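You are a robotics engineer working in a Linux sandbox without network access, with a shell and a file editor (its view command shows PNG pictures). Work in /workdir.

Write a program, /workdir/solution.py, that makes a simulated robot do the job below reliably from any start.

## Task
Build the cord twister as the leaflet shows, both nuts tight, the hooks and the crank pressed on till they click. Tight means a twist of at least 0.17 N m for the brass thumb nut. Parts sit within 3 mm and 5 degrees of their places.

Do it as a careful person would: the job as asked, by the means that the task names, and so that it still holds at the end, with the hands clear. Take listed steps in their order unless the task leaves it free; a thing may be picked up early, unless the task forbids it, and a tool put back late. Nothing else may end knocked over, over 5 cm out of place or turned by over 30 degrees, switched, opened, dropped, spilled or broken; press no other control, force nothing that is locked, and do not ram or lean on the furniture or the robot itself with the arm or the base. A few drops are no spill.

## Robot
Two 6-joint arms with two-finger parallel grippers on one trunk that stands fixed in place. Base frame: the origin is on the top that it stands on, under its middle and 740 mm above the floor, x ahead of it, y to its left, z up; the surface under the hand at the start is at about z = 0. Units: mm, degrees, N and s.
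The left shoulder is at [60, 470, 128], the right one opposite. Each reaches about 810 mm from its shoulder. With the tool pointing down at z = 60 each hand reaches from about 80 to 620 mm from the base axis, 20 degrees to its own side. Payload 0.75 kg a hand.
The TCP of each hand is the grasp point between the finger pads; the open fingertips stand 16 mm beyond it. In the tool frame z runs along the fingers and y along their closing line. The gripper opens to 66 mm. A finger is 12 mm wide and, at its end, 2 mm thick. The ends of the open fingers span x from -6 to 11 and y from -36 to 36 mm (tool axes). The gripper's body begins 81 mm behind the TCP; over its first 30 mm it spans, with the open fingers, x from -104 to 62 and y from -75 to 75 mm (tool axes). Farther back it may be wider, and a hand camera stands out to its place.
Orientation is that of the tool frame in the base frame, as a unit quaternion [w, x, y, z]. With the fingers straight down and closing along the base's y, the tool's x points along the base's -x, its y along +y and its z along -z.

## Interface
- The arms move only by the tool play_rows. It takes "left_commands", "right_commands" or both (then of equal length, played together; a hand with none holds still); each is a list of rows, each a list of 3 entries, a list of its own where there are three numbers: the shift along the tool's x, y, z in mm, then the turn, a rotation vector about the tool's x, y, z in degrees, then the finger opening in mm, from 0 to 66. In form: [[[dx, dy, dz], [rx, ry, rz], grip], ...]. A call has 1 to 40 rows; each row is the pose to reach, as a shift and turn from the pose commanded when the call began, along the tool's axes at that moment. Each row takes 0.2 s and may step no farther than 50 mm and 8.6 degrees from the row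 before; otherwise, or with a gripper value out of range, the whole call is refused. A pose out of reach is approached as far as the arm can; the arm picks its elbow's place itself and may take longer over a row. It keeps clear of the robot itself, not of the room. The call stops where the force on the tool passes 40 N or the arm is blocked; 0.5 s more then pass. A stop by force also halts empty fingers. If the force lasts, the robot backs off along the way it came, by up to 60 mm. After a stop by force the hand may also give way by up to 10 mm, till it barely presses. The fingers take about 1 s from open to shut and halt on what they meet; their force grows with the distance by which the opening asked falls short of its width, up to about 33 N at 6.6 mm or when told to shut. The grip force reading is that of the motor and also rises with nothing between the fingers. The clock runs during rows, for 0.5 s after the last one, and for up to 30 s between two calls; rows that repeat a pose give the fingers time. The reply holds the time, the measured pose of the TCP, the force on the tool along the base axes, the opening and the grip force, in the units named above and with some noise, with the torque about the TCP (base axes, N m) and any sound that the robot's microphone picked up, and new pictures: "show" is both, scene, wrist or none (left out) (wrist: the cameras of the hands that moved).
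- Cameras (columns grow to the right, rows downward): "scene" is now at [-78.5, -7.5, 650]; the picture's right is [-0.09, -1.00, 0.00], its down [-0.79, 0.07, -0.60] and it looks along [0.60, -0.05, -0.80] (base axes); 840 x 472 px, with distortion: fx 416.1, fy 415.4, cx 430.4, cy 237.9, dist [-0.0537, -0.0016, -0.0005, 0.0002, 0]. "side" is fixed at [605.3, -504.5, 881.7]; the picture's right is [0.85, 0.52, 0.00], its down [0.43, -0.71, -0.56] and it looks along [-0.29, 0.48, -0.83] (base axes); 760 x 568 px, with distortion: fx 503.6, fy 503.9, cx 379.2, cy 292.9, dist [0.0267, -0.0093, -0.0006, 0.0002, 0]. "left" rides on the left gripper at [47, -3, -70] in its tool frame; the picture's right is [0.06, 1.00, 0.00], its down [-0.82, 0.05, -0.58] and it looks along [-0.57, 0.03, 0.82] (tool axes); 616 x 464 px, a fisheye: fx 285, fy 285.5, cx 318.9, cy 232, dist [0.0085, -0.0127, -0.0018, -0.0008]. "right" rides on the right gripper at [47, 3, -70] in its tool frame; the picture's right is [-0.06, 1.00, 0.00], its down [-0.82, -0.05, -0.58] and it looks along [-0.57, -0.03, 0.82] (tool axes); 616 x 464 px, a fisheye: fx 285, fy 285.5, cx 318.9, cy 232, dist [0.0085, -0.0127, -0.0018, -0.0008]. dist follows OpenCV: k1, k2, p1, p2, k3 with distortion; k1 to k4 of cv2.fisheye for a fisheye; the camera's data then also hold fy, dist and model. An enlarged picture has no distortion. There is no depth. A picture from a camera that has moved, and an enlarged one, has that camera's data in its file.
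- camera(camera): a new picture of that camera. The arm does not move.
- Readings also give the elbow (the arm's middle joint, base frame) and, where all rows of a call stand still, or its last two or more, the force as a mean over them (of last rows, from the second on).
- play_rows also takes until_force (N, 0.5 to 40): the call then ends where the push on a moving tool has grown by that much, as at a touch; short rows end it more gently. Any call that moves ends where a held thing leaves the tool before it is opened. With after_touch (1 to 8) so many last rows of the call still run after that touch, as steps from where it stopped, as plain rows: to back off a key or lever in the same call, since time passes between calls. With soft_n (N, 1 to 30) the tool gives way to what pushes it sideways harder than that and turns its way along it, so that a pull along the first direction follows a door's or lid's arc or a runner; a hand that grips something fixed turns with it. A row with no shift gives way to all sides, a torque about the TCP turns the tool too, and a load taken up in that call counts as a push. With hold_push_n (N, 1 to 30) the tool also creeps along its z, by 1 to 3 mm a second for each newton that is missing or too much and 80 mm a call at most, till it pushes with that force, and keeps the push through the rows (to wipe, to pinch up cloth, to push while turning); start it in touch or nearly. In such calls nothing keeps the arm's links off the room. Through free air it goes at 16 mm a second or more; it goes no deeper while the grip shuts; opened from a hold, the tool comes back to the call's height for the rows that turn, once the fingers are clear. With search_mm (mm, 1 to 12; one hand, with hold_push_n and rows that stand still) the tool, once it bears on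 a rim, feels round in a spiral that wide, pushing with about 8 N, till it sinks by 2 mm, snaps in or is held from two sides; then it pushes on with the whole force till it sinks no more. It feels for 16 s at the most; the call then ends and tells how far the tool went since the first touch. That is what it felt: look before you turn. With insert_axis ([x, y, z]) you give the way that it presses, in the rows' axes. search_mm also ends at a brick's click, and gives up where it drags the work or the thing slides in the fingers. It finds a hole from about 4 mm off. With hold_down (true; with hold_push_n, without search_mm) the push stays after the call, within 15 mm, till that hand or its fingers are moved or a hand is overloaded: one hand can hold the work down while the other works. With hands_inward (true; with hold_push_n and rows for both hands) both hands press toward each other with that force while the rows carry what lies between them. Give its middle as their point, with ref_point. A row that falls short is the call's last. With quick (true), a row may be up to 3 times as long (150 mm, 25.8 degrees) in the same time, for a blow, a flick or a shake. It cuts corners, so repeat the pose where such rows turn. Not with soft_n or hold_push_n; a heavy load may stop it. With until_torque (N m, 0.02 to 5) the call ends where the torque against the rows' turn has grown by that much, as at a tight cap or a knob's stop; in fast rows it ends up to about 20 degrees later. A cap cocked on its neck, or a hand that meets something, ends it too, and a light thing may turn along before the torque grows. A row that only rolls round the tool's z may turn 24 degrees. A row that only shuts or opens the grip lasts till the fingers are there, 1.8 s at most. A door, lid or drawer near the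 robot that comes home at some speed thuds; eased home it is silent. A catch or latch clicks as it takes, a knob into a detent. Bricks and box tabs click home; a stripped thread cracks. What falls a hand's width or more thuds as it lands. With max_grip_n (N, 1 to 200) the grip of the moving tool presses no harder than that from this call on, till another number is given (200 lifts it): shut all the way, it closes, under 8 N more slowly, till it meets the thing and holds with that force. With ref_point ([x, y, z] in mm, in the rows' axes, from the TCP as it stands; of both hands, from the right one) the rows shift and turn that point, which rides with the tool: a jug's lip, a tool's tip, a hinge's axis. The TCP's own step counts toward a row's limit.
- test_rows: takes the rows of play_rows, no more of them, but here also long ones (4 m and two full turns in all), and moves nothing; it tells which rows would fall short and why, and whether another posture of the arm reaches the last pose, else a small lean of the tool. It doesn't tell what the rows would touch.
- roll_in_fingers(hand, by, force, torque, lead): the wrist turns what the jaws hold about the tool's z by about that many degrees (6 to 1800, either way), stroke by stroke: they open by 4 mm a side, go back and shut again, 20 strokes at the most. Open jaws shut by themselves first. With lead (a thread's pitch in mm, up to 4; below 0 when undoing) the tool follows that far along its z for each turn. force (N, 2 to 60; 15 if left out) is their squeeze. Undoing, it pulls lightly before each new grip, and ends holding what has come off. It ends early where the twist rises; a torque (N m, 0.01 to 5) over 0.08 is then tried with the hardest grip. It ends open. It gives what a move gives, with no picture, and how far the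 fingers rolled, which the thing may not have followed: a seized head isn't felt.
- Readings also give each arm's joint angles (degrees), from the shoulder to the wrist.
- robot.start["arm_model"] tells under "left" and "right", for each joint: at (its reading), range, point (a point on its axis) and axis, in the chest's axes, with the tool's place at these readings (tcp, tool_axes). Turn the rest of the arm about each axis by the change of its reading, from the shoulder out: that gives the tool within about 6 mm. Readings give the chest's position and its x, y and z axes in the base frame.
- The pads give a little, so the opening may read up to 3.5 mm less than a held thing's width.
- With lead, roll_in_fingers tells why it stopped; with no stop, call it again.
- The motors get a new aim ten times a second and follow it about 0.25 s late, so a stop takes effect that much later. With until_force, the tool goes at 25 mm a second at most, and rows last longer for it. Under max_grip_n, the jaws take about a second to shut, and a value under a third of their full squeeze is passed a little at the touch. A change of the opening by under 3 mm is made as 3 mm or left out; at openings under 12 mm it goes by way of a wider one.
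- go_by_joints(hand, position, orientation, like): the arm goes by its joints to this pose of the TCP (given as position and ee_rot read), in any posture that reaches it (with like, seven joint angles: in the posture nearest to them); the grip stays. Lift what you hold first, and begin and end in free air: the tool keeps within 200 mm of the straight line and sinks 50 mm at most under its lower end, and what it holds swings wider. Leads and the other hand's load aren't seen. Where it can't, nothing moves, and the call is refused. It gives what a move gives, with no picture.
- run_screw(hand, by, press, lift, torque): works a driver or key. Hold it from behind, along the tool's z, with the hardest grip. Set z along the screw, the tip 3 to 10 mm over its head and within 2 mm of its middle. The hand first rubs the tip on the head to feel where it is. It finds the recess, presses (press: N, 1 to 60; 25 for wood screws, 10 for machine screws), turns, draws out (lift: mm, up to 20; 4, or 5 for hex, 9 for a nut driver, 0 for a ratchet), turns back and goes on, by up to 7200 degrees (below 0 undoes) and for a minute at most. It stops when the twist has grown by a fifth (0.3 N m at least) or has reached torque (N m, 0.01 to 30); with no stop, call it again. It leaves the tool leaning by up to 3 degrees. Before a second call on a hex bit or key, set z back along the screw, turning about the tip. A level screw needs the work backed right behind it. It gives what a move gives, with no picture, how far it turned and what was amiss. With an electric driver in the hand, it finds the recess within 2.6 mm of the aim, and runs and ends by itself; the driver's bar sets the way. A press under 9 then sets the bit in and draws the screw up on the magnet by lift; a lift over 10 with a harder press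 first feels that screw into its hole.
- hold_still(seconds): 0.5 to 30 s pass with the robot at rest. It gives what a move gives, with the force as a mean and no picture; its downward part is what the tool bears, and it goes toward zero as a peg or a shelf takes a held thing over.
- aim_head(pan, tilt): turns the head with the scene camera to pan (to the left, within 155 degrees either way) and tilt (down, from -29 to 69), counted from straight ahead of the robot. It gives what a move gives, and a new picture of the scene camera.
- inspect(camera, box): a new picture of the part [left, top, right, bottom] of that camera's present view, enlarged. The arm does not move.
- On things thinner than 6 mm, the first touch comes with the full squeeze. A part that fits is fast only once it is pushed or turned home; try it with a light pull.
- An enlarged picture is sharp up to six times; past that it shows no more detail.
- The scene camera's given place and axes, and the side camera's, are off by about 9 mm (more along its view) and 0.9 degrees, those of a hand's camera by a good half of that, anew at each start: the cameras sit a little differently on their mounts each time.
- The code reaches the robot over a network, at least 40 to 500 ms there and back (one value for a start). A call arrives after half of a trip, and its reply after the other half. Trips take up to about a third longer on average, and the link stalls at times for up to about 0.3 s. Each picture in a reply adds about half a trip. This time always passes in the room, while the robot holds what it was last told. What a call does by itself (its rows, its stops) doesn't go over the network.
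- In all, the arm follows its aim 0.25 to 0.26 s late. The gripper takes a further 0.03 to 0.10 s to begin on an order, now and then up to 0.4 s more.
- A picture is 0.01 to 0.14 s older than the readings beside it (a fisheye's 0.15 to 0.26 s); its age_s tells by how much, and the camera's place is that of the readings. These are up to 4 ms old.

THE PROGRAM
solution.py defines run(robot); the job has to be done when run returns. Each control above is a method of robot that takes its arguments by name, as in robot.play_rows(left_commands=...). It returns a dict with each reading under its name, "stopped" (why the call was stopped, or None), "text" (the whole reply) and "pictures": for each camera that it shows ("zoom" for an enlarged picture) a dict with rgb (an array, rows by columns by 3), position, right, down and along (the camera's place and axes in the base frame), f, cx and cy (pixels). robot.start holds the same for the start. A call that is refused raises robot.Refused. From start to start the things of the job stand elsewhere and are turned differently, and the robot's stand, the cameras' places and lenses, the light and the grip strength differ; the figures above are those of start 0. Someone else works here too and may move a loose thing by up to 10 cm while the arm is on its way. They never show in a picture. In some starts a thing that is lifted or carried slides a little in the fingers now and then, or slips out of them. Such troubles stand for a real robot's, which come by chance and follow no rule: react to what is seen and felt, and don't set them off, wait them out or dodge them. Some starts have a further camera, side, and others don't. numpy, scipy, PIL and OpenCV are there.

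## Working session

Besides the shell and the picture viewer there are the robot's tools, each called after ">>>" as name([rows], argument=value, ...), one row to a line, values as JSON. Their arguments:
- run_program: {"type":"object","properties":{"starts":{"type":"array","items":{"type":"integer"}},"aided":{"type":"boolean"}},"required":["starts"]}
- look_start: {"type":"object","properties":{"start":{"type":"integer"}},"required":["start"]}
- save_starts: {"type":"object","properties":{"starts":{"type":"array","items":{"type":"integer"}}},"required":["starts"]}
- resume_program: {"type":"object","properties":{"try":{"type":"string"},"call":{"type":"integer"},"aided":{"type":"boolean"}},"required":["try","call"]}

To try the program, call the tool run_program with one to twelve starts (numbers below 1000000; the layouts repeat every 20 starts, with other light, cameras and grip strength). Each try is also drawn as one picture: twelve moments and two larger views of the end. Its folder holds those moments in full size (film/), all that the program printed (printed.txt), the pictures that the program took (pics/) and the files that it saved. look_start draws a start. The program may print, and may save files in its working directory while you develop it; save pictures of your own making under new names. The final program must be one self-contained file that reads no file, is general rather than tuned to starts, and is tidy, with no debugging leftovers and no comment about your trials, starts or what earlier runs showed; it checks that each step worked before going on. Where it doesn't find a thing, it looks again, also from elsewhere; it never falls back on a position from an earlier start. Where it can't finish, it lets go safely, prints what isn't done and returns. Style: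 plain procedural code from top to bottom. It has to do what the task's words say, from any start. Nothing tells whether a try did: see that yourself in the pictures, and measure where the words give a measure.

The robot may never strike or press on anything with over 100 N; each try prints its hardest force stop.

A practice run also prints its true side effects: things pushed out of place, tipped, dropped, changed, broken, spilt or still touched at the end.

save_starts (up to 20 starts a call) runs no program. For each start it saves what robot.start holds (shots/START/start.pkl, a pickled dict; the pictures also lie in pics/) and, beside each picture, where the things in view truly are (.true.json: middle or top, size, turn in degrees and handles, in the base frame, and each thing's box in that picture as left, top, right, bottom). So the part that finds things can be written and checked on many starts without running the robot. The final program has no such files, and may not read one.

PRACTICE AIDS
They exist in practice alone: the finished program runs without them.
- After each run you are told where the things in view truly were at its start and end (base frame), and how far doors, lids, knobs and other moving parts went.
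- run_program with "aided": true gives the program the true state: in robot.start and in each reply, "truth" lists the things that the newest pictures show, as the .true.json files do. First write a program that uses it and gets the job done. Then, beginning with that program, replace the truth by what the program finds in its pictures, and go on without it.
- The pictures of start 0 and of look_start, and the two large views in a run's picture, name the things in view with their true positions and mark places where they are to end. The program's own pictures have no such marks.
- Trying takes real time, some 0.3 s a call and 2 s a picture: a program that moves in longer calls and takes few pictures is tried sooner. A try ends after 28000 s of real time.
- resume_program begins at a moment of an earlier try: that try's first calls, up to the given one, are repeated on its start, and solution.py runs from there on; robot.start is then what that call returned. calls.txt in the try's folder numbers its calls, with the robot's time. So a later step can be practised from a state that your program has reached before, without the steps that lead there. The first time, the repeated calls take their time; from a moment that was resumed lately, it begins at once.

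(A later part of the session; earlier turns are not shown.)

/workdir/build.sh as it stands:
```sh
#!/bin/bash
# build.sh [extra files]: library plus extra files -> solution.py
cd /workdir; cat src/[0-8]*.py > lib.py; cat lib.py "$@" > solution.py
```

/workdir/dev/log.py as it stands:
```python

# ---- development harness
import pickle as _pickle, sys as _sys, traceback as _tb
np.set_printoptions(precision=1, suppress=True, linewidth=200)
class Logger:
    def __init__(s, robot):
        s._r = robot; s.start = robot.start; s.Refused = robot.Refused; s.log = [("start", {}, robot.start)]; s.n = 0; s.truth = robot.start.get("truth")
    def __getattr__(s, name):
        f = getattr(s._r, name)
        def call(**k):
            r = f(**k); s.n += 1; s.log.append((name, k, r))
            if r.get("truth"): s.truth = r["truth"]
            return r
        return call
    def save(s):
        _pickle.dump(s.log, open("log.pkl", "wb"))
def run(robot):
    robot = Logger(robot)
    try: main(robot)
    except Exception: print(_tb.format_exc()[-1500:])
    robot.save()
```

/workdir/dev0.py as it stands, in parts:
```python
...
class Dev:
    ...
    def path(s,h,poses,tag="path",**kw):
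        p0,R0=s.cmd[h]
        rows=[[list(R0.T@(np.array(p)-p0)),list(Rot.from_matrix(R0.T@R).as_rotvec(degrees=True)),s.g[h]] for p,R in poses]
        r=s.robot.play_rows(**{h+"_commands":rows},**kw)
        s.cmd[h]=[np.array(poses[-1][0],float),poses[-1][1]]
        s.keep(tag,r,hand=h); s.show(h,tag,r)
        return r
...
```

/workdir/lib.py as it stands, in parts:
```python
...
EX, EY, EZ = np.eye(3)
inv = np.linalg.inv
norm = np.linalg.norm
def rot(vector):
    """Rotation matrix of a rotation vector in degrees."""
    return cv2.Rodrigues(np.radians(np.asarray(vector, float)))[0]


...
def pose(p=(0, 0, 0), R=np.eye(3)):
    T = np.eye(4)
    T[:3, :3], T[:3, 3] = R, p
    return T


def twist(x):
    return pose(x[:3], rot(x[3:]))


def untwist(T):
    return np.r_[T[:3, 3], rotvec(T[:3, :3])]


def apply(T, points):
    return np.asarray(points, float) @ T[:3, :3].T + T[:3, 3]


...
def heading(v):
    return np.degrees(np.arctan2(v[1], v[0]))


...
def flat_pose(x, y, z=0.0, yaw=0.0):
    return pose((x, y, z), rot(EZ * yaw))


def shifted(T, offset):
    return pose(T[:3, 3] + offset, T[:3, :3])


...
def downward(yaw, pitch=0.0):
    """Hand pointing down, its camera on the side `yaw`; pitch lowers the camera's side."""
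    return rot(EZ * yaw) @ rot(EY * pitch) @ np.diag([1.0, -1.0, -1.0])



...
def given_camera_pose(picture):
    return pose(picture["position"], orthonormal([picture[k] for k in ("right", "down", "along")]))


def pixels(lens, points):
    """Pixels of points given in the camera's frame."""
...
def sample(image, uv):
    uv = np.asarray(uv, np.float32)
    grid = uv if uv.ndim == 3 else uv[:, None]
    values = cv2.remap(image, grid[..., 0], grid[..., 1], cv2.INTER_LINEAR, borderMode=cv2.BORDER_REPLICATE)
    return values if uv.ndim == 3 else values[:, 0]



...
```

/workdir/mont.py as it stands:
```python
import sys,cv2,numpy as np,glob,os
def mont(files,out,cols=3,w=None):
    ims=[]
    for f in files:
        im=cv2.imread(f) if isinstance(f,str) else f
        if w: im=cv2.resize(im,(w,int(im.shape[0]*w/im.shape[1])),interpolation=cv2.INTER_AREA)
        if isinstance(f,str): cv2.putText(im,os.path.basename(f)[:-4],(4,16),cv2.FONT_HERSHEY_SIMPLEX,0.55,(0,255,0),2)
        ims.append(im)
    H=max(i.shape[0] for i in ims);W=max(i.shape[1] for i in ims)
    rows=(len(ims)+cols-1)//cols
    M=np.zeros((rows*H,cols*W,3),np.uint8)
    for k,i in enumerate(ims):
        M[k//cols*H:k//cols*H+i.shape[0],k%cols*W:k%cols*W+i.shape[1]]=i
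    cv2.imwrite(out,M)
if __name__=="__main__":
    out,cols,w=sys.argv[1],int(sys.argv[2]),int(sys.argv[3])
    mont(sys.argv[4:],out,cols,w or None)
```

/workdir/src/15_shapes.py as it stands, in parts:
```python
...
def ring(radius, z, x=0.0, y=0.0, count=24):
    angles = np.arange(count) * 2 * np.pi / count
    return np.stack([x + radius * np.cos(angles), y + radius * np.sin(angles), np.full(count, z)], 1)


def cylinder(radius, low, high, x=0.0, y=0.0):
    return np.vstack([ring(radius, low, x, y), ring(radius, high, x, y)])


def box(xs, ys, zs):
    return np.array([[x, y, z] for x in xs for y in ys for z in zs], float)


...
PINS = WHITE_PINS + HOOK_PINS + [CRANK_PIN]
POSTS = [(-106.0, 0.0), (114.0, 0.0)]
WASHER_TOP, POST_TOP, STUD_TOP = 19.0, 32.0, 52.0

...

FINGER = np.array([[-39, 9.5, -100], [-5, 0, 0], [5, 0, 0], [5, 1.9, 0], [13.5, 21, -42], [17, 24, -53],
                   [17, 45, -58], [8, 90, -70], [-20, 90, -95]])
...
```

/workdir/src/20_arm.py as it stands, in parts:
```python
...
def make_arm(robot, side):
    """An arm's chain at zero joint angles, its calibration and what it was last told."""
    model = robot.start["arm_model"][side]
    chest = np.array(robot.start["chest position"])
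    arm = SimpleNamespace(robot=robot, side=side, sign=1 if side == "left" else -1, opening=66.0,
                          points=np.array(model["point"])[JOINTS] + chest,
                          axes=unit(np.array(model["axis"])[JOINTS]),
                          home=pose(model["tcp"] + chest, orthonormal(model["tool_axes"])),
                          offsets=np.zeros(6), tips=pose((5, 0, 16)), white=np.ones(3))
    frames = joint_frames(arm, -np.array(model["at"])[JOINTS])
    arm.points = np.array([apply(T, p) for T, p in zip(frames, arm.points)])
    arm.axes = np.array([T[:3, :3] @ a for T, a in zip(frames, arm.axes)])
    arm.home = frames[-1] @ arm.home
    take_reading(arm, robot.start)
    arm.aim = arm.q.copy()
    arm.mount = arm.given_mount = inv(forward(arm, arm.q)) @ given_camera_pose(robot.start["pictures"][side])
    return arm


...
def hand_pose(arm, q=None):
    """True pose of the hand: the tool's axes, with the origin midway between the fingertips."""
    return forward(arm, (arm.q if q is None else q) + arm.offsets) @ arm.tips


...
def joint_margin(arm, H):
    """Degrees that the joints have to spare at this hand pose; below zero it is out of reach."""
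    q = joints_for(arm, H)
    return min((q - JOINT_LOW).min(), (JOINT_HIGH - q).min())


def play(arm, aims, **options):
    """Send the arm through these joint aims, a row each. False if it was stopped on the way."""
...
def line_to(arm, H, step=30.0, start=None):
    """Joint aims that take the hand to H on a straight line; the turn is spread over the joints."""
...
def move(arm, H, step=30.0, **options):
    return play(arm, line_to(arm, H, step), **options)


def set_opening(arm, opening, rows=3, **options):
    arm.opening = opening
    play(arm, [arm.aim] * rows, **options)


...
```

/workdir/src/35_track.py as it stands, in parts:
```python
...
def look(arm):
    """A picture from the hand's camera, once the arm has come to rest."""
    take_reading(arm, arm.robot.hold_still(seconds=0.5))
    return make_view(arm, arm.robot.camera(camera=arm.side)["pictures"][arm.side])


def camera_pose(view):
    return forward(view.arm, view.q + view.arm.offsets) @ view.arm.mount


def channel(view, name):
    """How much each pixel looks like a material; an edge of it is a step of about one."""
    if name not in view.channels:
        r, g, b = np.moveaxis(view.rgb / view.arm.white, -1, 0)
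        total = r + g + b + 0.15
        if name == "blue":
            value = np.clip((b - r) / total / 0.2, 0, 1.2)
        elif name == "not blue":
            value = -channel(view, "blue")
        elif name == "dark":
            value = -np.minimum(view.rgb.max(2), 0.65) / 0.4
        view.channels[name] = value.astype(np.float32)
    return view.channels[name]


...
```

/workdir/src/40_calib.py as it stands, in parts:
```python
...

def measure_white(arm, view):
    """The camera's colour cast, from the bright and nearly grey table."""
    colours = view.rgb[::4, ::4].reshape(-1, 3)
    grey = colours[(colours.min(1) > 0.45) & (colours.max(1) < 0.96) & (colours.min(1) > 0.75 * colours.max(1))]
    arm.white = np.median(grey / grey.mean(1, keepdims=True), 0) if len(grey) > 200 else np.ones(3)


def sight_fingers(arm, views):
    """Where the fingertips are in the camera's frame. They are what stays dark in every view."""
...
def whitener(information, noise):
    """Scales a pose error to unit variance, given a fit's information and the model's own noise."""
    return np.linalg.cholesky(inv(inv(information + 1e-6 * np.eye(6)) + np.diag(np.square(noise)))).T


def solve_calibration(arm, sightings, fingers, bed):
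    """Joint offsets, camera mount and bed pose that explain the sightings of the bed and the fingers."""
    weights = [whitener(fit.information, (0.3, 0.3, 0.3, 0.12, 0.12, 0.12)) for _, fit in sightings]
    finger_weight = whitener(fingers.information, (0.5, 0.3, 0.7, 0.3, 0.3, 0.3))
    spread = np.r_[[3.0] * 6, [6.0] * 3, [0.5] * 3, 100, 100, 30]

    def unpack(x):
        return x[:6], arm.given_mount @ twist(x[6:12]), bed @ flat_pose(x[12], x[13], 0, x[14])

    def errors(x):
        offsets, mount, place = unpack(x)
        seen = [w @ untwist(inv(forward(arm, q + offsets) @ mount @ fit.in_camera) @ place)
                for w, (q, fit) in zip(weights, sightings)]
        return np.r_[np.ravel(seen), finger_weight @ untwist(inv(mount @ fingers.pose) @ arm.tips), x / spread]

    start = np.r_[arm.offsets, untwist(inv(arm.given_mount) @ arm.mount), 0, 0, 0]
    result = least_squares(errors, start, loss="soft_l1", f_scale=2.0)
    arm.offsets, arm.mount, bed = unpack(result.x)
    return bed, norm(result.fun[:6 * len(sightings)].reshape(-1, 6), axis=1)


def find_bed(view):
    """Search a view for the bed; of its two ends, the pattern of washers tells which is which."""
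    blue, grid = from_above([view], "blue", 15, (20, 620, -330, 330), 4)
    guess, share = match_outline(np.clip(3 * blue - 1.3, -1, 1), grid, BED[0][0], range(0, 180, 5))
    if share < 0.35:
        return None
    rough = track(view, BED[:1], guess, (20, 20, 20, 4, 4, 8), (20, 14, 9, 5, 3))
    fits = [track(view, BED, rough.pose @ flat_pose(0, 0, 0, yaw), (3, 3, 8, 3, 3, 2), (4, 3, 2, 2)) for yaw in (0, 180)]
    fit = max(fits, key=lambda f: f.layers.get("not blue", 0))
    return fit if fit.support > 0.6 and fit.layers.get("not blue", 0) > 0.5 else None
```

View /workdir/start0/pics/000_side.png

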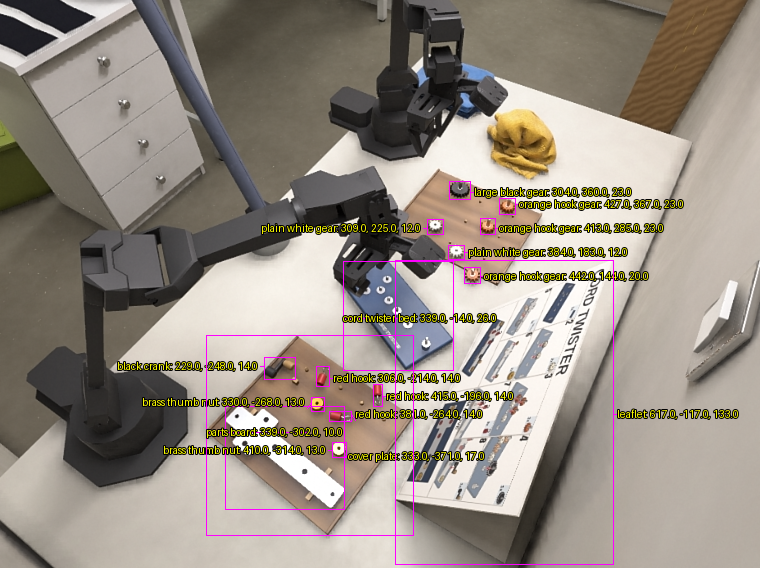

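```bash
cd /workdir && python3 - <<'EOF'
p='src/15_shapes.py'; s=open(p).read()
a=s.index("WASHER_TOP, POST"); b=s.index("FINGER = ")
s=s[:a]+'''WASHER_TOP, POST_TOP, STUD_TOP = 19.0, 32.5, 52.0

SLAB = np.vstack([box((-129.6, 129.6), (-57.5, 57.5), (2, 15.3)), box((-127, 127), (-55, 55), (18,))])
BED = [([SLAB], "bed"),
       ([ring(9.2, WASHER_TOP, *p) for p in PINS] + [ring(8.1, POST_TOP, *p) for p in POSTS], "not blue"),
       ([cylinder(3.5, 19, 30, *p) for p in PINS] + [cylinder(4, POST_TOP, STUD_TOP, *p) for p in POSTS], None)]

'''+s[b:]
open(p,'w').write(s)
p='src/35_track.py'; s=open(p).read()
s=s.replace('''            value = -channel(view, "blue")''','''            value = (r - b) / 0.15
        elif name == "bed":
            value = (b - 2 * r) / 0.55''')
open(p,'w').write(s)
p='src/40_calib.py'; s=open(p).read()
a=s.index("def solve_calibration"); b=s.index("def find_bed")
s=s[:a]+'''def level(T):
    return flat_pose(T[0, 3], T[1, 3], 0, heading(T[:, 0]))


def solve_calibration(job):
    """Joint offsets, camera mounts and bed poses that explain all sightings; gives each sighting's misfit."""
    weights = [whitener(s.fit.information, (0.3, 0.3, 0.3, 0.12, 0.12, 0.12)) for s in job.sightings]
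    finger_weights = [whitener(arm.fingers.information, FINGER_NOISE) for arm in job.arms]
    spread = np.r_[([3.0] * 6 + [6.0] * 3 + [0.5] * 3) * 2, [100, 100, 30] * len(job.beds)]
    beds = list(job.beds)

    def errors(x):
        for arm, values in zip(job.arms, x[:24].reshape(2, 12)):
            arm.offsets, arm.mount = values[:6], arm.given_mount @ twist(values[6:])
        job.beds = [bed @ flat_pose(dx, dy, 0, turn) for bed, (dx, dy, turn) in zip(beds, x[24:].reshape(-1, 3))]
        seen = [w @ untwist(inv(camera_pose(s) @ s.fit.in_camera) @ job.beds[s.place])
                for w, s in zip(weights, job.sightings)]
        tips = [w @ untwist(inv(arm.mount @ arm.fingers.pose) @ arm.tips) for w, arm in zip(finger_weights, job.arms)]
        return np.r_[np.ravel(seen), np.ravel(tips), x / spread]

    start = np.concatenate([np.r_[arm.offsets, untwist(inv(arm.given_mount) @ arm.mount)] for arm in job.arms])
    result = least_squares(errors, np.r_[start, np.zeros(3 * len(beds))], loss="soft_l1", f_scale=2.0, ftol=1e-4)
    misfit = errors(result.x)[:6 * len(weights)]
    job.bed = job.beds[-1]
    return norm(misfit.reshape(-1, 6), axis=1)


def add_sighting(job, view, fit, moved=False):
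    """Take a sighting of the bed into the calibration. One that does not fit means the bed has moved."""
    sighting = SimpleNamespace(arm=view.arm, q=view.q, fit=fit, place=len(job.beds) - 1)
    job.sightings.append(sighting)
    if moved or not job.beds or solve_calibration(job)[-1] > 15:
        job.beds.append(level(camera_pose(view) @ fit.in_camera))
        sighting.place += 1
        solve_calibration(job)


'''+s[b:]
s=s.replace('''def measure_white''','''FINGER_NOISE = (2.5, 0.3, 2.7, 0.3, 0.3, 0.3)


def measure_white''',1).replace("BED[0][0], range","[SLAB], range")
open(p,'w').write(s)
EOF
cat > src/25_moves.py <<'EOF'

SAFE_HEIGHT = 115.0


def travel(arm, H, height=SAFE_HEIGHT, step=40.0):
    """Up, across and down to the hand pose H, crossing no lower than height."""
    here = hand_pose(arm, arm.aim)
    stops = [shifted(T, EZ * (height - T[2, 3])) for T in (here, H) if T[2, 3] < height - 5]
    aims = [arm.aim]
    for stop in stops + [H]:
        aims += line_to(arm, stop, step, aims[-1])
    return play(arm, aims[1:])


def park(arm):
    travel(arm, pose((230, arm.sign * 470, 200), downward(180)))


def camera_at(arm, target, distance, yaw, pitch=0.0, roll=0.0):
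    """The hand pose that shows a target in the clear part of the picture, above the fingers."""
    R = downward(yaw, pitch) @ rot(EX * roll)
    eye = (inv(arm.tips) @ arm.mount)[:3, 3]
    return pose(target - R @ (eye + distance * rot(-12 * EY) @ EZ), R)


def close_fingers(arm, force=200):
    set_opening(arm, 0.0, 2, max_grip_n=force)

EOF
cat >> dev/log.py <<'EOF'
def thing(robot,name,k=0): return [t for t in robot.start["truth"] if name in t["name"]][k]
def txt(arm): return arm.reply["text"].split("time_s")[0].strip()[:400]
def save_state(job,name):
    r=job.arms[0].robot
    for a in job.arms: a.robot=None
    _pickle.dump(job,open(name,"wb"))
    for a in job.arms: a.robot=r
    print("STATE",name,"at call",r.n)
def load_state(robot,path):
    job=_pickle.load(open(path,"rb"))
    for a in job.arms: a.robot=robot
    return job
EOF
cat > dev/t2.py <<'EOF'
def main(robot):
    import time
    job=SimpleNamespace(arms=[make_arm(robot,s) for s in ("left","right")],sightings=[],beds=[],truth=robot.start["truth"])
    for arm in job.arms: park(arm)
    allv=[]
    for arm in job.arms:
        views=[]
        for x,y,z,yaw in ((270,60,260,180),(300,120,230,125),(240,110,230,235)):
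            travel(arm,pose((x,y*arm.sign,z),downward(yaw))); views.append(look(arm))
        park(arm)
        measure_white(arm,views[0]); arm.fingers=sight_fingers(arm,views); arm.mount=arm.tips@inv(arm.fingers.pose); allv+=views
    for v in allv:
        f=find_bed(v); print(f and (round(f.support,2),f.count),end=" ")
        if f: add_sighting(job,v,f)
    print(solve_calibration(job),untwist(job.bed),thing(robot,"bed")["centre"])
    for arm in job.arms:
        for yaw,pitch,roll,d in ((180,0,0,190),(90,15,0,200),(135,-20,15,220),(270,15,0,200),(225,-20,-15,220),(180,25,0,260)):
            H=camera_at(arm,job.bed[:3,3]+[-20,0,18],d,yaw,pitch,roll)
            if joint_margin(arm,H)<0: print("skip",end=" "); continue
            travel(arm,H); v=look(arm); f=find_bed(v); print(f and (round(f.support,2),f.count),end=" ")
            if f: add_sighting(job,v,f)
        park(arm)
    t=time.time();print(solve_calibration(job),untwist(job.bed),len(job.beds),time.time()-t)
    for arm in job.arms: print(arm.offsets,untwist(inv(arm.given_mount)@arm.mount),untwist(arm.mount@arm.fingers.pose))
    save_state(job,"s1.pkl")
    arm=job.arms[1]
    post=min((apply(job.bed,[*p,24]) for p in POSTS),key=lambda p:p[0])
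    H=pose(post,downward(180)); set_opening(arm,40)
    travel(arm,shifted(H,EZ*40)); look(arm); move(arm,H,10); print(untwist(inv(H)@hand_pose(arm)))
    close_fingers(arm); print(arm.width,txt(arm)); look(arm)
    for d in ((-30,-15,0),(-60,-30,0),(-90,-45,0)):
        move(arm,shifted(H,d),10); print(hand_pose(arm)[:3,3]-post,arm.force,txt(arm))
    set_opening(arm,40); travel(arm,pose((270,-60,260),downward(180))); v=look(arm); print(untwist(find_bed(v).pose))
    park(arm)
EOF
./build.sh dev/log.py dev/t2.py
```

```text
(no output)
```

>>> run_program(starts=[0,13], aided=true)

```text
start 0: the program ran to its end; ended at 137 s after 74 calls; force stops 0; side effects: none; picture: runs/010_start0/film.png
truly, at the start (base frame, mm): cord twister bed middle [339.0, -14.0, 26.0], turned -25.0 degrees; plain white gear middle [384.0, 183.0, 12.0], turned -176.0 degrees; plain white gear middle [309.0, 225.0, 12.0], turned 8.0 degrees; orange hook gear middle [427.0, 367.0, 23.0], turned -110.0 degrees; orange hook gear middle [442.0, 144.0, 20.0], turned -16.0 degrees; orange hook gear middle [413.0, 285.0, 23.0], turned -134.0 degrees; large black gear middle [304.0, 360.0, 23.0], turned 26.0 degrees; cover plate middle [333.0, -371.0, 17.0], turned -5.0 degrees; brass thumb nut middle [410.0, -314.0, 13.0], turned 80.0 degrees; brass thumb nut middle [330.0, -268.0, 13.0], turned -156.0 degrees; red hook middle [306.0, -214.0, 14.0], turned -167.0 degrees; red hook middle [415.0, -196.0, 14.0], turned 34.0 degrees; red hook middle [381.0, -264.0, 14.0], turned 108.0 degrees; black crank middle [229.0, -248.0, 14.0], turned 91.0 degrees; parts board middle [339.0, -302.0, 10.0], turned -95.0 degrees; leaflet middle [617.0, -117.0, 133.0], turned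 -87.0 degrees
truly, at the end (base frame, mm): cord twister bed middle [316.0, -36.0, 26.0], turned -12.0 degrees; plain white gear middle [384.0, 183.0, 12.0], turned -176.0 degrees; plain white gear middle [309.0, 225.0, 12.0], turned 8.0 degrees; orange hook gear middle [427.0, 367.0, 23.0], turned -110.0 degrees; orange hook gear middle [442.0, 144.0, 20.0], turned -16.0 degrees; orange hook gear middle [413.0, 285.0, 23.0], turned -134.0 degrees; large black gear middle [304.0, 360.0, 23.0], turned 26.0 degrees; cover plate middle [333.0, -371.0, 17.0], turned -5.0 degrees; brass thumb nut middle [410.0, -314.0, 13.0], turned 80.0 degrees; brass thumb nut middle [330.0, -268.0, 13.0], turned -156.0 degrees; red hook middle [306.0, -214.0, 14.0], turned -167.0 degrees; red hook middle [415.0, -196.0, 14.0], turned 34.0 degrees; red hook middle [381.0, -264.0, 14.0], turned 108.0 degrees; black crank middle [229.0, -248.0, 14.0], turned 91.0 degrees; yellow t-shirt middle [362.0, 591.0, 32.0], its own corners (two of the hem, then the upper outer ends) [[441.0, 596.0, 1.0], [369.0, 587.0, 1.0], [312.0, 689.0, 1.0], [417.0, 514.0, 1.0]], the middle of its top edge [278.0, 614.0, 5.0], 20% lying open; parts board middle [339.0, -302.0, 10.0], turned -95.0 degrees
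(np.float64(0.95), 262) (np.float64(0.92), 272) (np.float64(0.92), 282) (np.float64(0.97), 295) (np.float64(0.96), 206) (np.float64(0.87), 219) [1.4 2.  1.  2.1 2.4 2.4] [349.  -13.9   0.    0.    0.  -25. ] [339.0, -14.0, 26.0]
(np.float64(0.92), 386) (np.float64(0.9), 418) skip skip skip (np.float64(0.95), 339) (np.float64(0.91), 378) skip skip None skip (np.float64(0.95), 339) [1.6 3.5 0.9 1.4 1.7 5.9 1.5 0.8 4.2 3.3 2.2] [343.5 -16.2   0.    0.    0.  -25.6] 1 0.10150408744812012
[ 0.5 -0.1 -0.  -0.1 -2.5  1.3] [-7.  -0.8  5.6  0.6 -0.1  0.2] [ 3.4  0.1 13.   0.2  0.5 -0. ]
[-0.8 -0.4  0.4  0.4 -0.   0.2] [-5.7  1.9 -0.7  0.2  0.4  0.1] [ 3.8  0.3 14.2 -0.2  0.1 -0. ]
STATE s1.pkl at call 56
[-1.1  1.4 -6.  -0.4 -0.4  0.1]
15.6 
[-14.1 -13.8  -1.6] [10.4 20.3 -0.2] 
[-31.7 -34.5  -6.1] [12.1 17.1  0.6] 
[-87.7 -45.4  -7.7] [-1.4 -5.7 -1.2] 
[319.9 -38.5   0.9   0.6   0.3 -12.7]

start 13: the program ran to its end; ended at 142 s after 83 calls; force stops 0; side effects: none; picture: runs/010_start13/film.png
truly, at the start (base frame, mm): cord twister bed middle [319.0, 39.0, 26.0], turned 76.0 degrees; plain white gear middle [438.0, 268.0, 12.0], turned -19.0 degrees; plain white gear middle [304.0, 230.0, 12.0], turned -66.0 degrees; orange hook gear middle [389.0, 362.0, 23.0], turned -13.0 degrees; orange hook gear middle [436.0, 433.0, 23.0], turned -134.0 degrees; orange hook gear middle [371.0, 458.0, 20.0], turned 170.0 degrees; large black gear middle [330.0, 391.0, 23.0], turned -94.0 degrees; cover plate middle [346.0, -348.0, 17.0], turned -3.0 degrees; brass thumb nut middle [478.0, -235.0, 13.0], turned 179.0 degrees; brass thumb nut middle [359.0, -235.0, 13.0], turned 99.0 degrees; red hook middle [403.0, -255.0, 14.0], turned 52.0 degrees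; red hook middle [367.0, -190.0, 14.0], turned -131.0 degrees; red hook middle [453.0, -295.0, 14.0], turned -90.0 degrees; black crank middle [215.0, -242.0, 16.0], turned 30.0 degrees; parts board middle [365.0, 325.0, 7.0], turned -90.0 degrees; parts board middle [350.0, -278.0, 10.0], turned -93.0 degrees
truly, at the end (base frame, mm): cord twister bed middle [303.0, 17.0, 26.0], turned 73.0 degrees; plain white gear middle [438.0, 268.0, 12.0], turned -19.0 degrees; plain white gear middle [304.0, 230.0, 12.0], turned -66.0 degrees; orange hook gear middle [389.0, 362.0, 23.0], turned -13.0 degrees; orange hook gear middle [436.0, 433.0, 23.0], turned -134.0 degrees; orange hook gear middle [371.0, 458.0, 20.0], turned 170.0 degrees; large black gear middle [330.0, 391.0, 23.0], turned -94.0 degrees; cover plate middle [346.0, -348.0, 17.0], turned -3.0 degrees; brass thumb nut middle [478.0, -235.0, 13.0], turned 179.0 degrees; brass thumb nut middle [359.0, -235.0, 13.0], turned 99.0 degrees; red hook middle [403.0, -255.0, 14.0], turned 52.0 degrees; red hook middle [367.0, -190.0, 14.0], turned -131.0 degrees; red hook middle [453.0, -295.0, 14.0], turned -90.0 degrees; black crank middle [215.0, -242.0, 16.0], turned 30.0 degrees; yellow t-shirt middle [362.0, 641.0, 32.0], its own corners (two of the hem, then the upper outer ends) [[441.0, 646.0, 1.0], [369.0, 637.0, 1.0], [312.0, 739.0, 1.0], [417.0, 564.0, 1.0]], the middle of its top edge [278.0, 664.0, 5.0], 20% lying open; parts board middle [365.0, 325.0, 7.0], turned -90.0 degrees
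(np.float64(0.96), 293) (np.float64(0.99), 294) (np.float64(1.0), 278) (np.float64(0.96), 279) None (np.float64(0.92), 238) [1.  0.7 1.  1.8 0.8] [321.4  32.7   0.    0.    0.   75.4] [319.0, 39.0, 26.0]
(np.float64(0.97), 440) (np.float64(0.99), 415) skip (np.float64(0.92), 340) (np.float64(0.98), 433) (np.float64(0.96), 376) (np.float64(0.97), 460) skip skip (np.float64(0.86), 341) skip (np.float64(0.95), 347) [1.8 1.2 3.2 2.6 3.6 2.  1.2 0.8 1.2 2.  1.7 1.1 1.3] [319.9  34.9   0.    0.    0.   75.5] 1 0.11887407302856445
[ 0.5 -0.1  0.1  0.7 -2.  -0.8] [-1.9  0.6 -1.6  0.2 -0.1  0.2] [ 3.5  0.  14.8  0.2  0.2 -0. ]
[-0.5  0.2 -0.4 -0.9  2.   4.6] [  0.7   2.7 -13.4   0.5  -0.2   0. ] [ 3.5  0.2 14.6  0.1  0.4  0. ]
STATE s1.pkl at call 65
[-3.1  1.5 -6.  -0.6 -0.5  0.1]
15.6 
[-18.  -11.3  -0.1] [12.9 18.  -0.1] 
[-55.8 -30.4  -5.7] [-1.6 -3.9 -1.3] 
[-88.3 -44.8  -4.3] [ 4.1  9.8 -2.2] 
[303.7  13.1   0.7   0.1   0.5  72.2]
```

```bash
cd /workdir && cat > tmp/a.py <<'EOF'
import pickle,sys; sys.path.insert(0,'.')
from lib import *
T=pickle.load(open("tmp/truth20.pkl","rb"))
st=pickle.load(open("shots/0/start.pkl","rb")); arm=make_arm(SimpleNamespace(start=st),"right")
for z in (25,40,60,90,120,160):
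    print(z,[max([r for r in range(300,800,5) if joint_margin(arm,pose((60+r*.6,-470+r*.8,z),downward(233,p)))>0]) for p in (0,10,20,30,45)],end="; ")
print()
for s in range(20):
    b=[t for t in T[s] if "bed" in t["name"]][0]; B=flat_pose(*b["centre"][:2],0,b["yaw"])
    d=lambda p,sg:int(norm(apply(B,[*p,0])[:2]-[60,470*sg]))
    print(s,"pins L",[d(p,1) for p in PINS],"R",[d(p,-1) for p in PINS],"posts R/L",[(d(p,-1),d(p,1)) for p in POSTS])
EOF
python3 tmp/a.py
```

```text
25 [585, 625, 660, 700, 745]; 40 [580, 620, 660, 695, 745]; 60 [575, 615, 655, 690, 745]; 90 [570, 605, 645, 685, 740]; 120 [560, 595, 635, 675, 730]; 160 [540, 580, 620, 660, 720]; 
0 pins L [522, 571, 494, 527, 546, 603] R [531, 536, 557, 504, 533, 543] posts R/L [(533, 475), (559, 655)]
1 pins L [455, 501, 463, 426, 477, 530] R [688, 635, 714, 690, 661, 602] posts R/L [(743, 413), (552, 580)]
2 pins L [457, 502, 466, 428, 479, 532] R [587, 527, 606, 600, 557, 490] posts R/L [(648, 416), (430, 581)]
3 pins L [471, 521, 443, 476, 496, 553] R [535, 528, 564, 513, 531, 527] posts R/L [(550, 424), (531, 605)]
4 pins L [531, 492, 561, 523, 511, 470] R [584, 563, 567, 615, 573, 553] posts R/L [(611, 574), (543, 440)]
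5 pins L [581, 565, 561, 611, 572, 558] R [470, 528, 465, 448, 499, 565] posts R/L [(412, 603), (623, 552)]
6 pins L [503, 492, 532, 481, 497, 489] R [608, 562, 604, 636, 584, 534] posts R/L [(656, 521), (494, 490)]
7 pins L [527, 567, 497, 539, 546, 594] R [484, 493, 509, 457, 487, 502] posts R/L [(483, 491), (522, 639)]
8 pins L [494, 532, 464, 507, 513, 558] R [498, 504, 524, 472, 500, 511] posts R/L [(500, 461), (528, 602)]
9 pins L [547, 536, 525, 576, 541, 533] R [445, 494, 451, 417, 469, 526] posts R/L [(400, 564), (577, 534)]
10 pins L [492, 544, 465, 494, 518, 578] R [517, 504, 546, 496, 510, 500] posts R/L [(536, 441), (499, 632)]
11 pins L [516, 477, 546, 507, 496, 456] R [604, 581, 586, 634, 592, 570] posts R/L [(631, 559), (558, 426)]
12 pins L [485, 499, 456, 508, 491, 511] R [588, 635, 595, 559, 611, 665] posts R/L [(544, 478), (714, 536)]
13 pins L [535, 491, 530, 564, 513, 466] R [527, 586, 506, 519, 556, 623] posts R/L [(468, 582), (682, 429)]
14 pins L [448, 479, 418, 465, 463, 500] R [553, 571, 576, 524, 562, 585] posts R/L [(542, 424), (612, 539)]
15 pins L [583, 531, 609, 583, 556, 499] R [563, 556, 540, 592, 559, 555] posts R/L [(577, 636), (559, 451)]
16 pins L [482, 512, 452, 500, 496, 533] R [542, 567, 562, 512, 554, 585] posts R/L [(523, 458), (617, 570)]
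17 pins L [550, 555, 524, 576, 552, 562] R [452, 494, 464, 423, 473, 521] posts R/L [(416, 552), (567, 577)]
18 pins L [476, 489, 448, 500, 481, 500] R [515, 547, 531, 484, 530, 569] posts R/L [(488, 471), (608, 523)]
19 pins L [567, 524, 596, 561, 545, 500] R [548, 532, 528, 577, 539, 525] posts R/L [(570, 613), (520, 464)]
```

```bash
cd /workdir
sed -i 's/tips=pose((5, 0, 16))/tips=pose((3.5, 0, 14.5))/' src/20_arm.py && sed -i 's/FINGER_NOISE = (2.5, 0.3, 2.7, 0.3, 0.3, 0.3)/FINGER_NOISE = (0.3, 0.3, 0.6, 0.3, 0.3, 0.3)/' src/40_calib.py
cat >> dev/log.py <<'EOF'
def zoom_at(arm,view,p,size=40):
    c=apply(inv(camera_pose(view)),p); uv=pixels(view.lens,c); h=max(52,size/2/norm(c)*285)
    b=[int(max(uv[0]-h,0)),int(max(uv[1]-h,0)),int(min(uv[0]+h,615)),int(min(uv[1]+h,463))]
    return arm.robot.inspect(camera=arm.side,box=b)["pictures"]["zoom"]
EOF
cat > dev/t3.py <<'EOF'
def main(robot):
    job=load_state(robot,"/workdir/runs/010_start0/s1.pkl")
    for a in job.arms: a.tips=pose((3.5,0,14.5))
    solve_calibration(job); print(untwist(job.bed))
    T=lambda n,k=0:np.array([t for t in job.truth if n in t["name"]][k]["centre"])+[4,-2,0]
    out=[]
    for ai,n,p,views in ((0,"white",T("white",1),((180,0),(180,35))),(0,"orange",T("orange",2),((180,0),(180,35))),(0,"black",T("black gear"),((180,0),(180,35))),
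        (1,"nut",T("nut",1),((180,0),(180,35))),(1,"hook",T("red hook",0),((180,-10),(193,35),(110,35))),(1,"hook",T("red hook",2),((180,-10),(110,35))),(1,"crank",T("crank"),((180,-10),(180,35),(270,30),(90,30))),
        (1,"plate",T("plate")+[-60,0,0],((180,0),)),(1,"plate",T("plate")+[90,0,0],((180,0),)),(1,"pin",apply(job.bed,[-45,0,24]),((230,40),)),(1,"post",apply(job.bed,[-106,0,38]),((230,40),))):
        arm=job.arms[ai]
        if n=="nut": park(job.arms[0])
        for yaw,pitch in views:
            H=camera_at(arm,p,150,yaw,pitch)
            if joint_margin(arm,H)<0: print("skip",n,yaw); continue
            travel(arm,H,90); v=look(arm); z=zoom_at(arm,v,p,100 if n=="plate" else 62); v.arm=None
            out.append((n,p,ai,v,z))
    _pickle.dump(out,open("close.pkl","wb")); save_state(job,"s1.pkl")
EOF
./build.sh dev/log.py dev/t3.py; head -60 runs/010_start0/calls.txt | tail -8 | cut -c1-150
```

```text
53 99.7 s hold_still
54 99.9 s camera
55 103.1 s play_rows
56 105.0 s play_rows
57 106.8 s play_rows
58 109.0 s play_rows
59 112.1 s play_rows
60 113.2 s hold_still
```

>>> resume_program(try="010_start0", call=56, aided=true)

```text
start 0: the program ran to its end; ended at 246 s after 104 calls; force stops 0; side effects: none; picture: runs/011_start0/film.png
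truly, at the start (base frame, mm): cord twister bed middle [339.0, -14.0, 26.0], turned -25.0 degrees; plain white gear middle [384.0, 183.0, 12.0], turned -176.0 degrees; plain white gear middle [309.0, 225.0, 12.0], turned 8.0 degrees; orange hook gear middle [427.0, 367.0, 23.0], turned -110.0 degrees; orange hook gear middle [442.0, 144.0, 20.0], turned -16.0 degrees; orange hook gear middle [413.0, 285.0, 23.0], turned -134.0 degrees; large black gear middle [304.0, 360.0, 23.0], turned 26.0 degrees; cover plate middle [333.0, -371.0, 17.0], turned -5.0 degrees; brass thumb nut middle [410.0, -314.0, 13.0], turned 80.0 degrees; brass thumb nut middle [330.0, -268.0, 13.0], turned -156.0 degrees; red hook middle [306.0, -214.0, 14.0], turned -167.0 degrees; red hook middle [415.0, -196.0, 14.0], turned 34.0 degrees; red hook middle [381.0, -264.0, 14.0], turned 108.0 degrees; black crank middle [229.0, -248.0, 14.0], turned 91.0 degrees; parts board middle [339.0, -302.0, 10.0], turned -95.0 degrees; leaflet middle [617.0, -117.0, 133.0], turned -87.0 degrees
truly, at the end (base frame, mm): cord twister bed middle [339.0, -14.0, 26.0], turned -25.0 degrees; plain white gear middle [384.0, 183.0, 12.0], turned -176.0 degrees; plain white gear middle [309.0, 225.0, 12.0], turned 8.0 degrees; orange hook gear middle [427.0, 367.0, 23.0], turned -110.0 degrees; orange hook gear middle [442.0, 144.0, 20.0], turned -16.0 degrees; orange hook gear middle [413.0, 285.0, 23.0], turned -134.0 degrees; large black gear middle [309.0, 286.0, 23.0], turned 27.0 degrees; cover plate middle [333.0, -371.0, 17.0], turned -5.0 degrees; brass thumb nut middle [410.0, -314.0, 13.0], turned 80.0 degrees; brass thumb nut middle [330.0, -268.0, 13.0], turned -156.0 degrees; red hook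 middle [306.0, -214.0, 14.0], turned -167.0 degrees; red hook middle [415.0, -196.0, 14.0], turned 34.0 degrees; red hook middle [381.0, -264.0, 14.0], turned 108.0 degrees; black crank middle [229.0, -248.0, 14.0], turned 91.0 degrees; yellow t-shirt middle [362.0, 591.0, 32.0], its own corners (two of the hem, then the upper outer ends) [[441.0, 596.0, 1.0], [369.0, 587.0, 1.0], [312.0, 689.0, 1.0], [417.0, 514.0, 1.0]], the middle of its top edge [278.0, 614.0, 5.0], 20% lying open; parts board middle [361.0, 279.0, 7.0], turned -91.0 degrees
[343.4 -16.2   0.    0.    0.  -25.6]
STATE s1.pkl at call 104
```

```bash
cd /workdir && python3 mont.py tmp/a.png 5 390 $(ls runs/011_start0/pics/*zoom.png)
```

```text
(no output)
```

View /workdir/tmp/a.png

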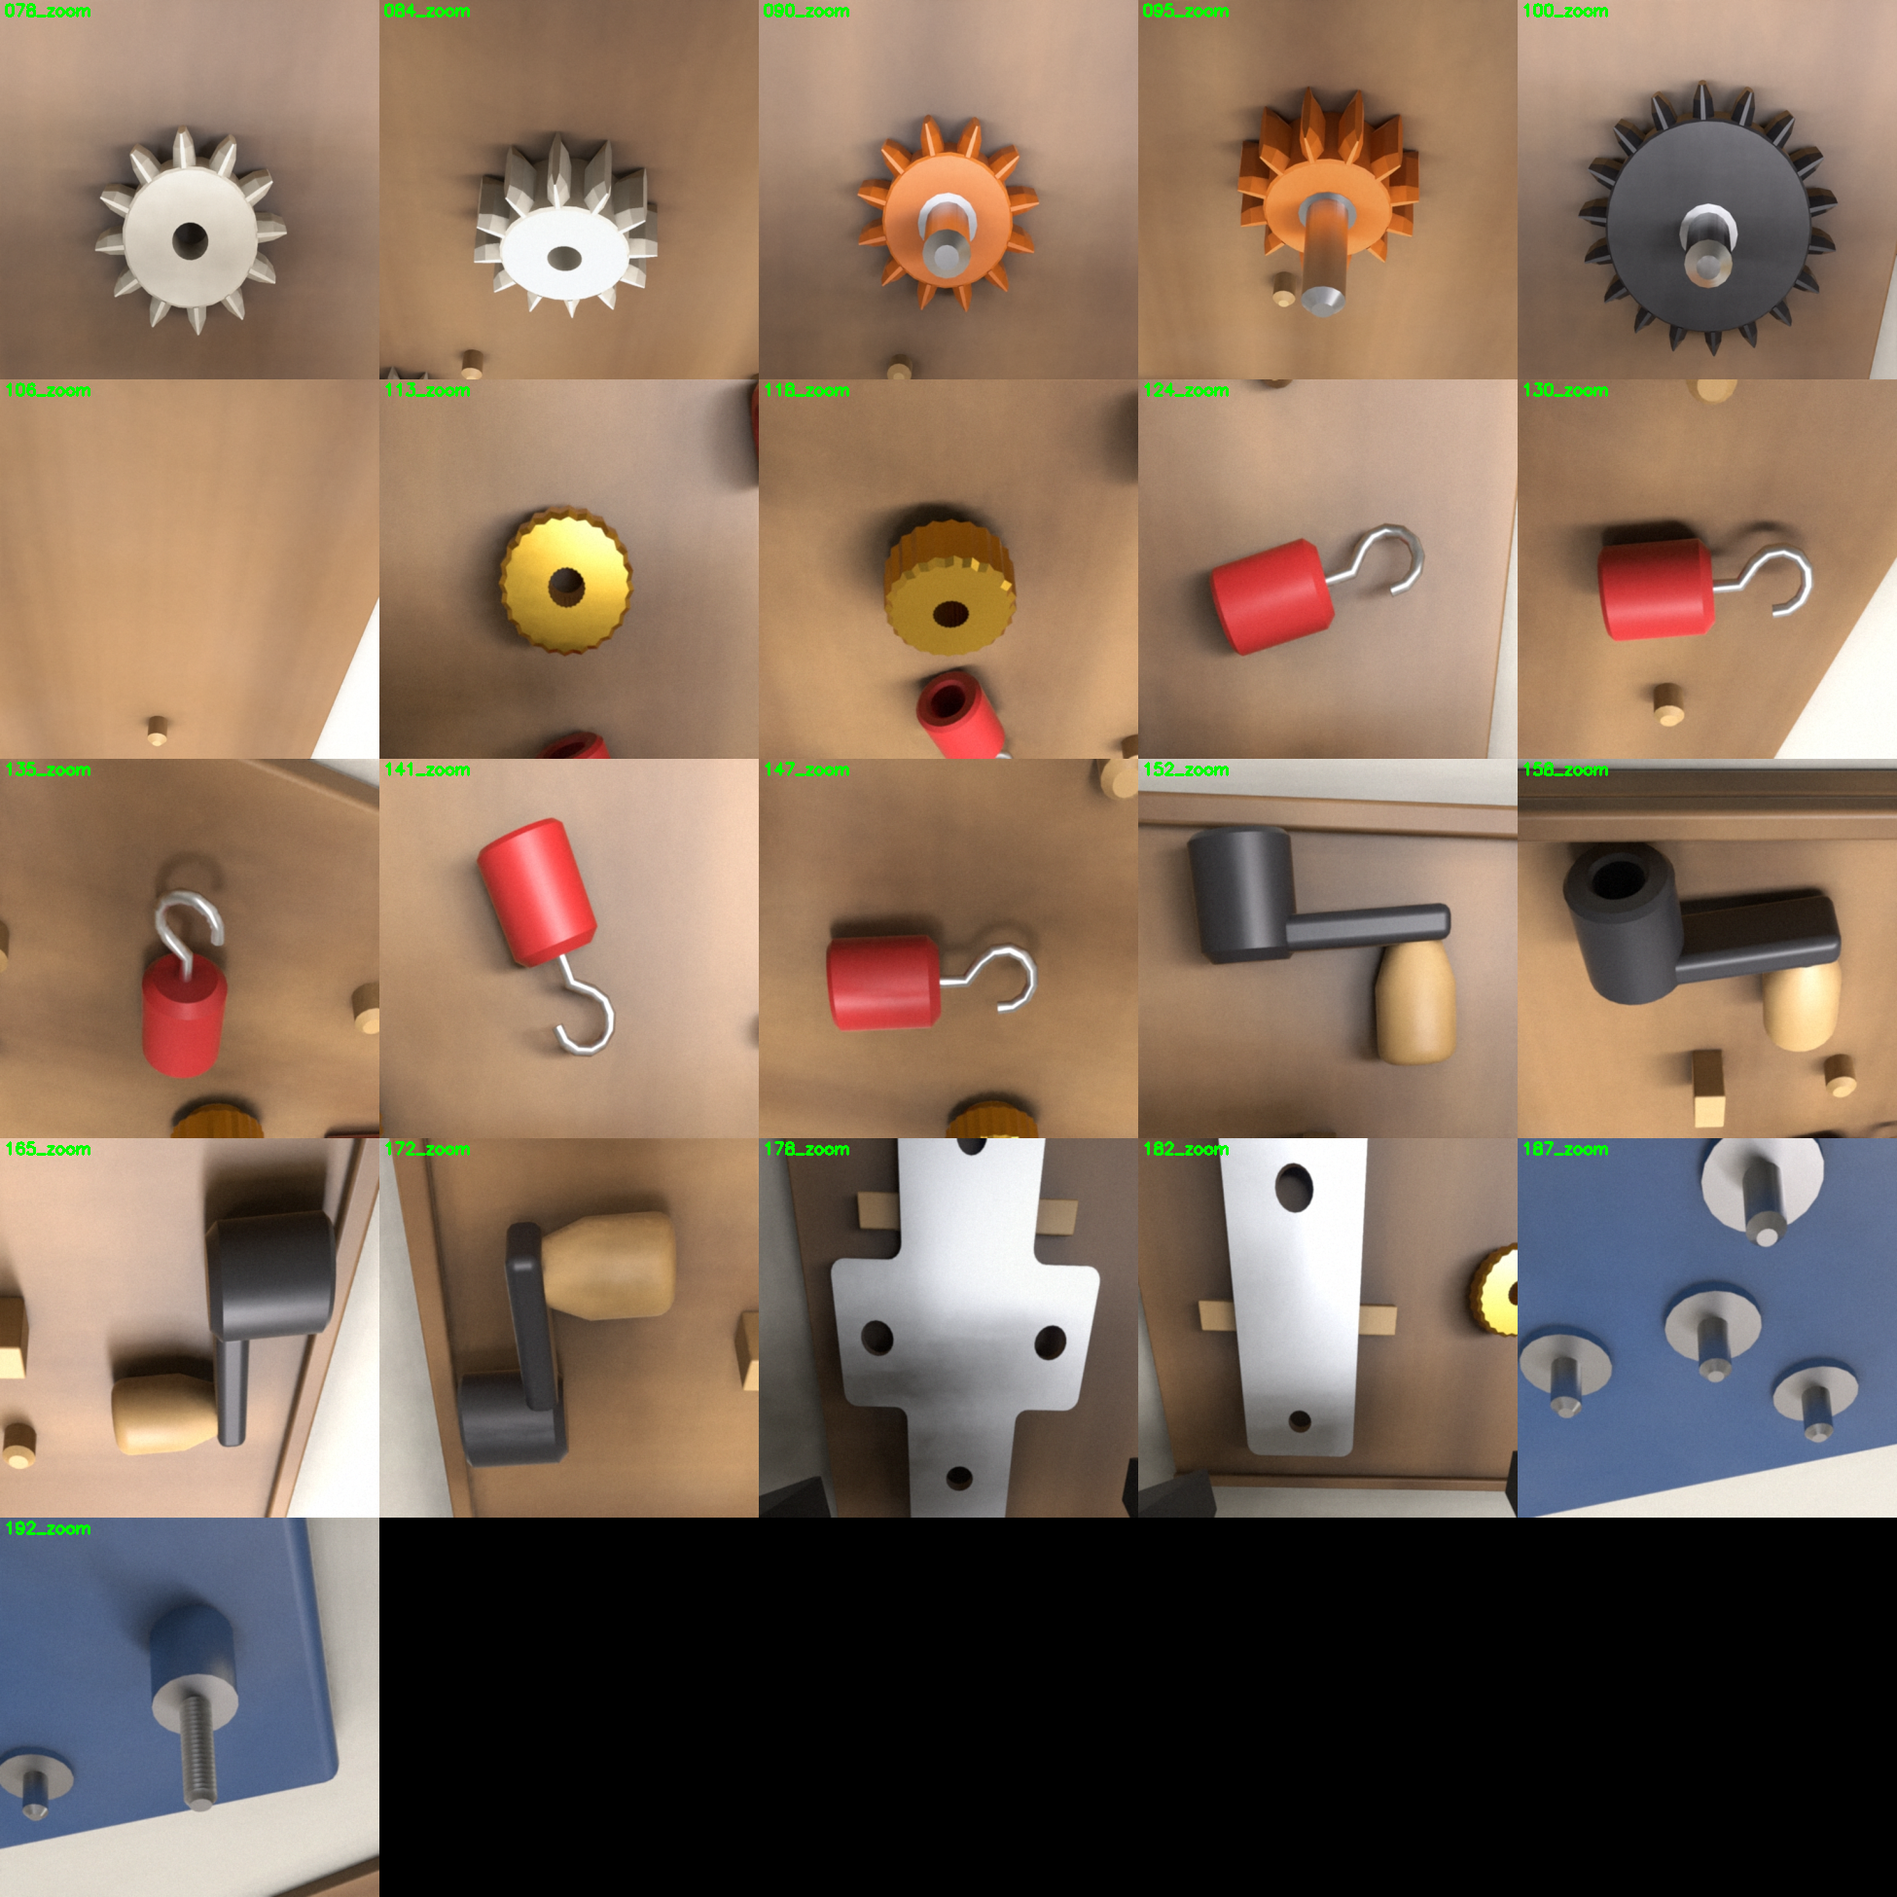

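```bash
cd /workdir && cat > tmp/ortho.py <<'EOF'
import sys,pickle; sys.path.insert(0,'.')
from lib import *
from mont import mont
job=pickle.load(open("runs/011_start0/s1.pkl","rb")); C=pickle.load(open("runs/011_start0/close.pkl","rb"))
def zpose(v,z): return camera_pose(v)@inv(given_camera_pose(v.lens))@given_camera_pose(z)
def ortho(k,T,half=30,res=0.1):
    n,p,ai,v,z=C[k]; v.arm=job.arms[ai]
    a=np.arange(-half,half,res); G=np.stack([*np.meshgrid(a,-a),np.zeros((len(a),len(a)))],-1)
    im=sample(z["rgb"],pixels(z,apply(inv(zpose(v,z))@T,G)))[...,::-1].copy()
    for g in range(-half,half,5):
        i=int((g+half)/res); c=(0,255,0) if g else (255,0,0)
        im[::4,i]=c; im[i,::4]=c
    return im
if __name__=="__main__":
    ims=[ortho(0,flat_pose(*C[0][1][:2],18)),ortho(4,flat_pose(*C[4][1][:2],18)),ortho(6,flat_pose(*C[6][1][:2],20)),ortho(8,flat_pose(*C[8][1][:2],14,103)),ortho(13,flat_pose(*C[13][1][:2],14,91))]
    ims.append(ortho(17,flat_pose(*C[17][1][:2],20,-5.5),60,.2))
    mont(ims,"tmp/a.png",3)
EOF
python3 tmp/ortho.py
```

```text
(no output)
```

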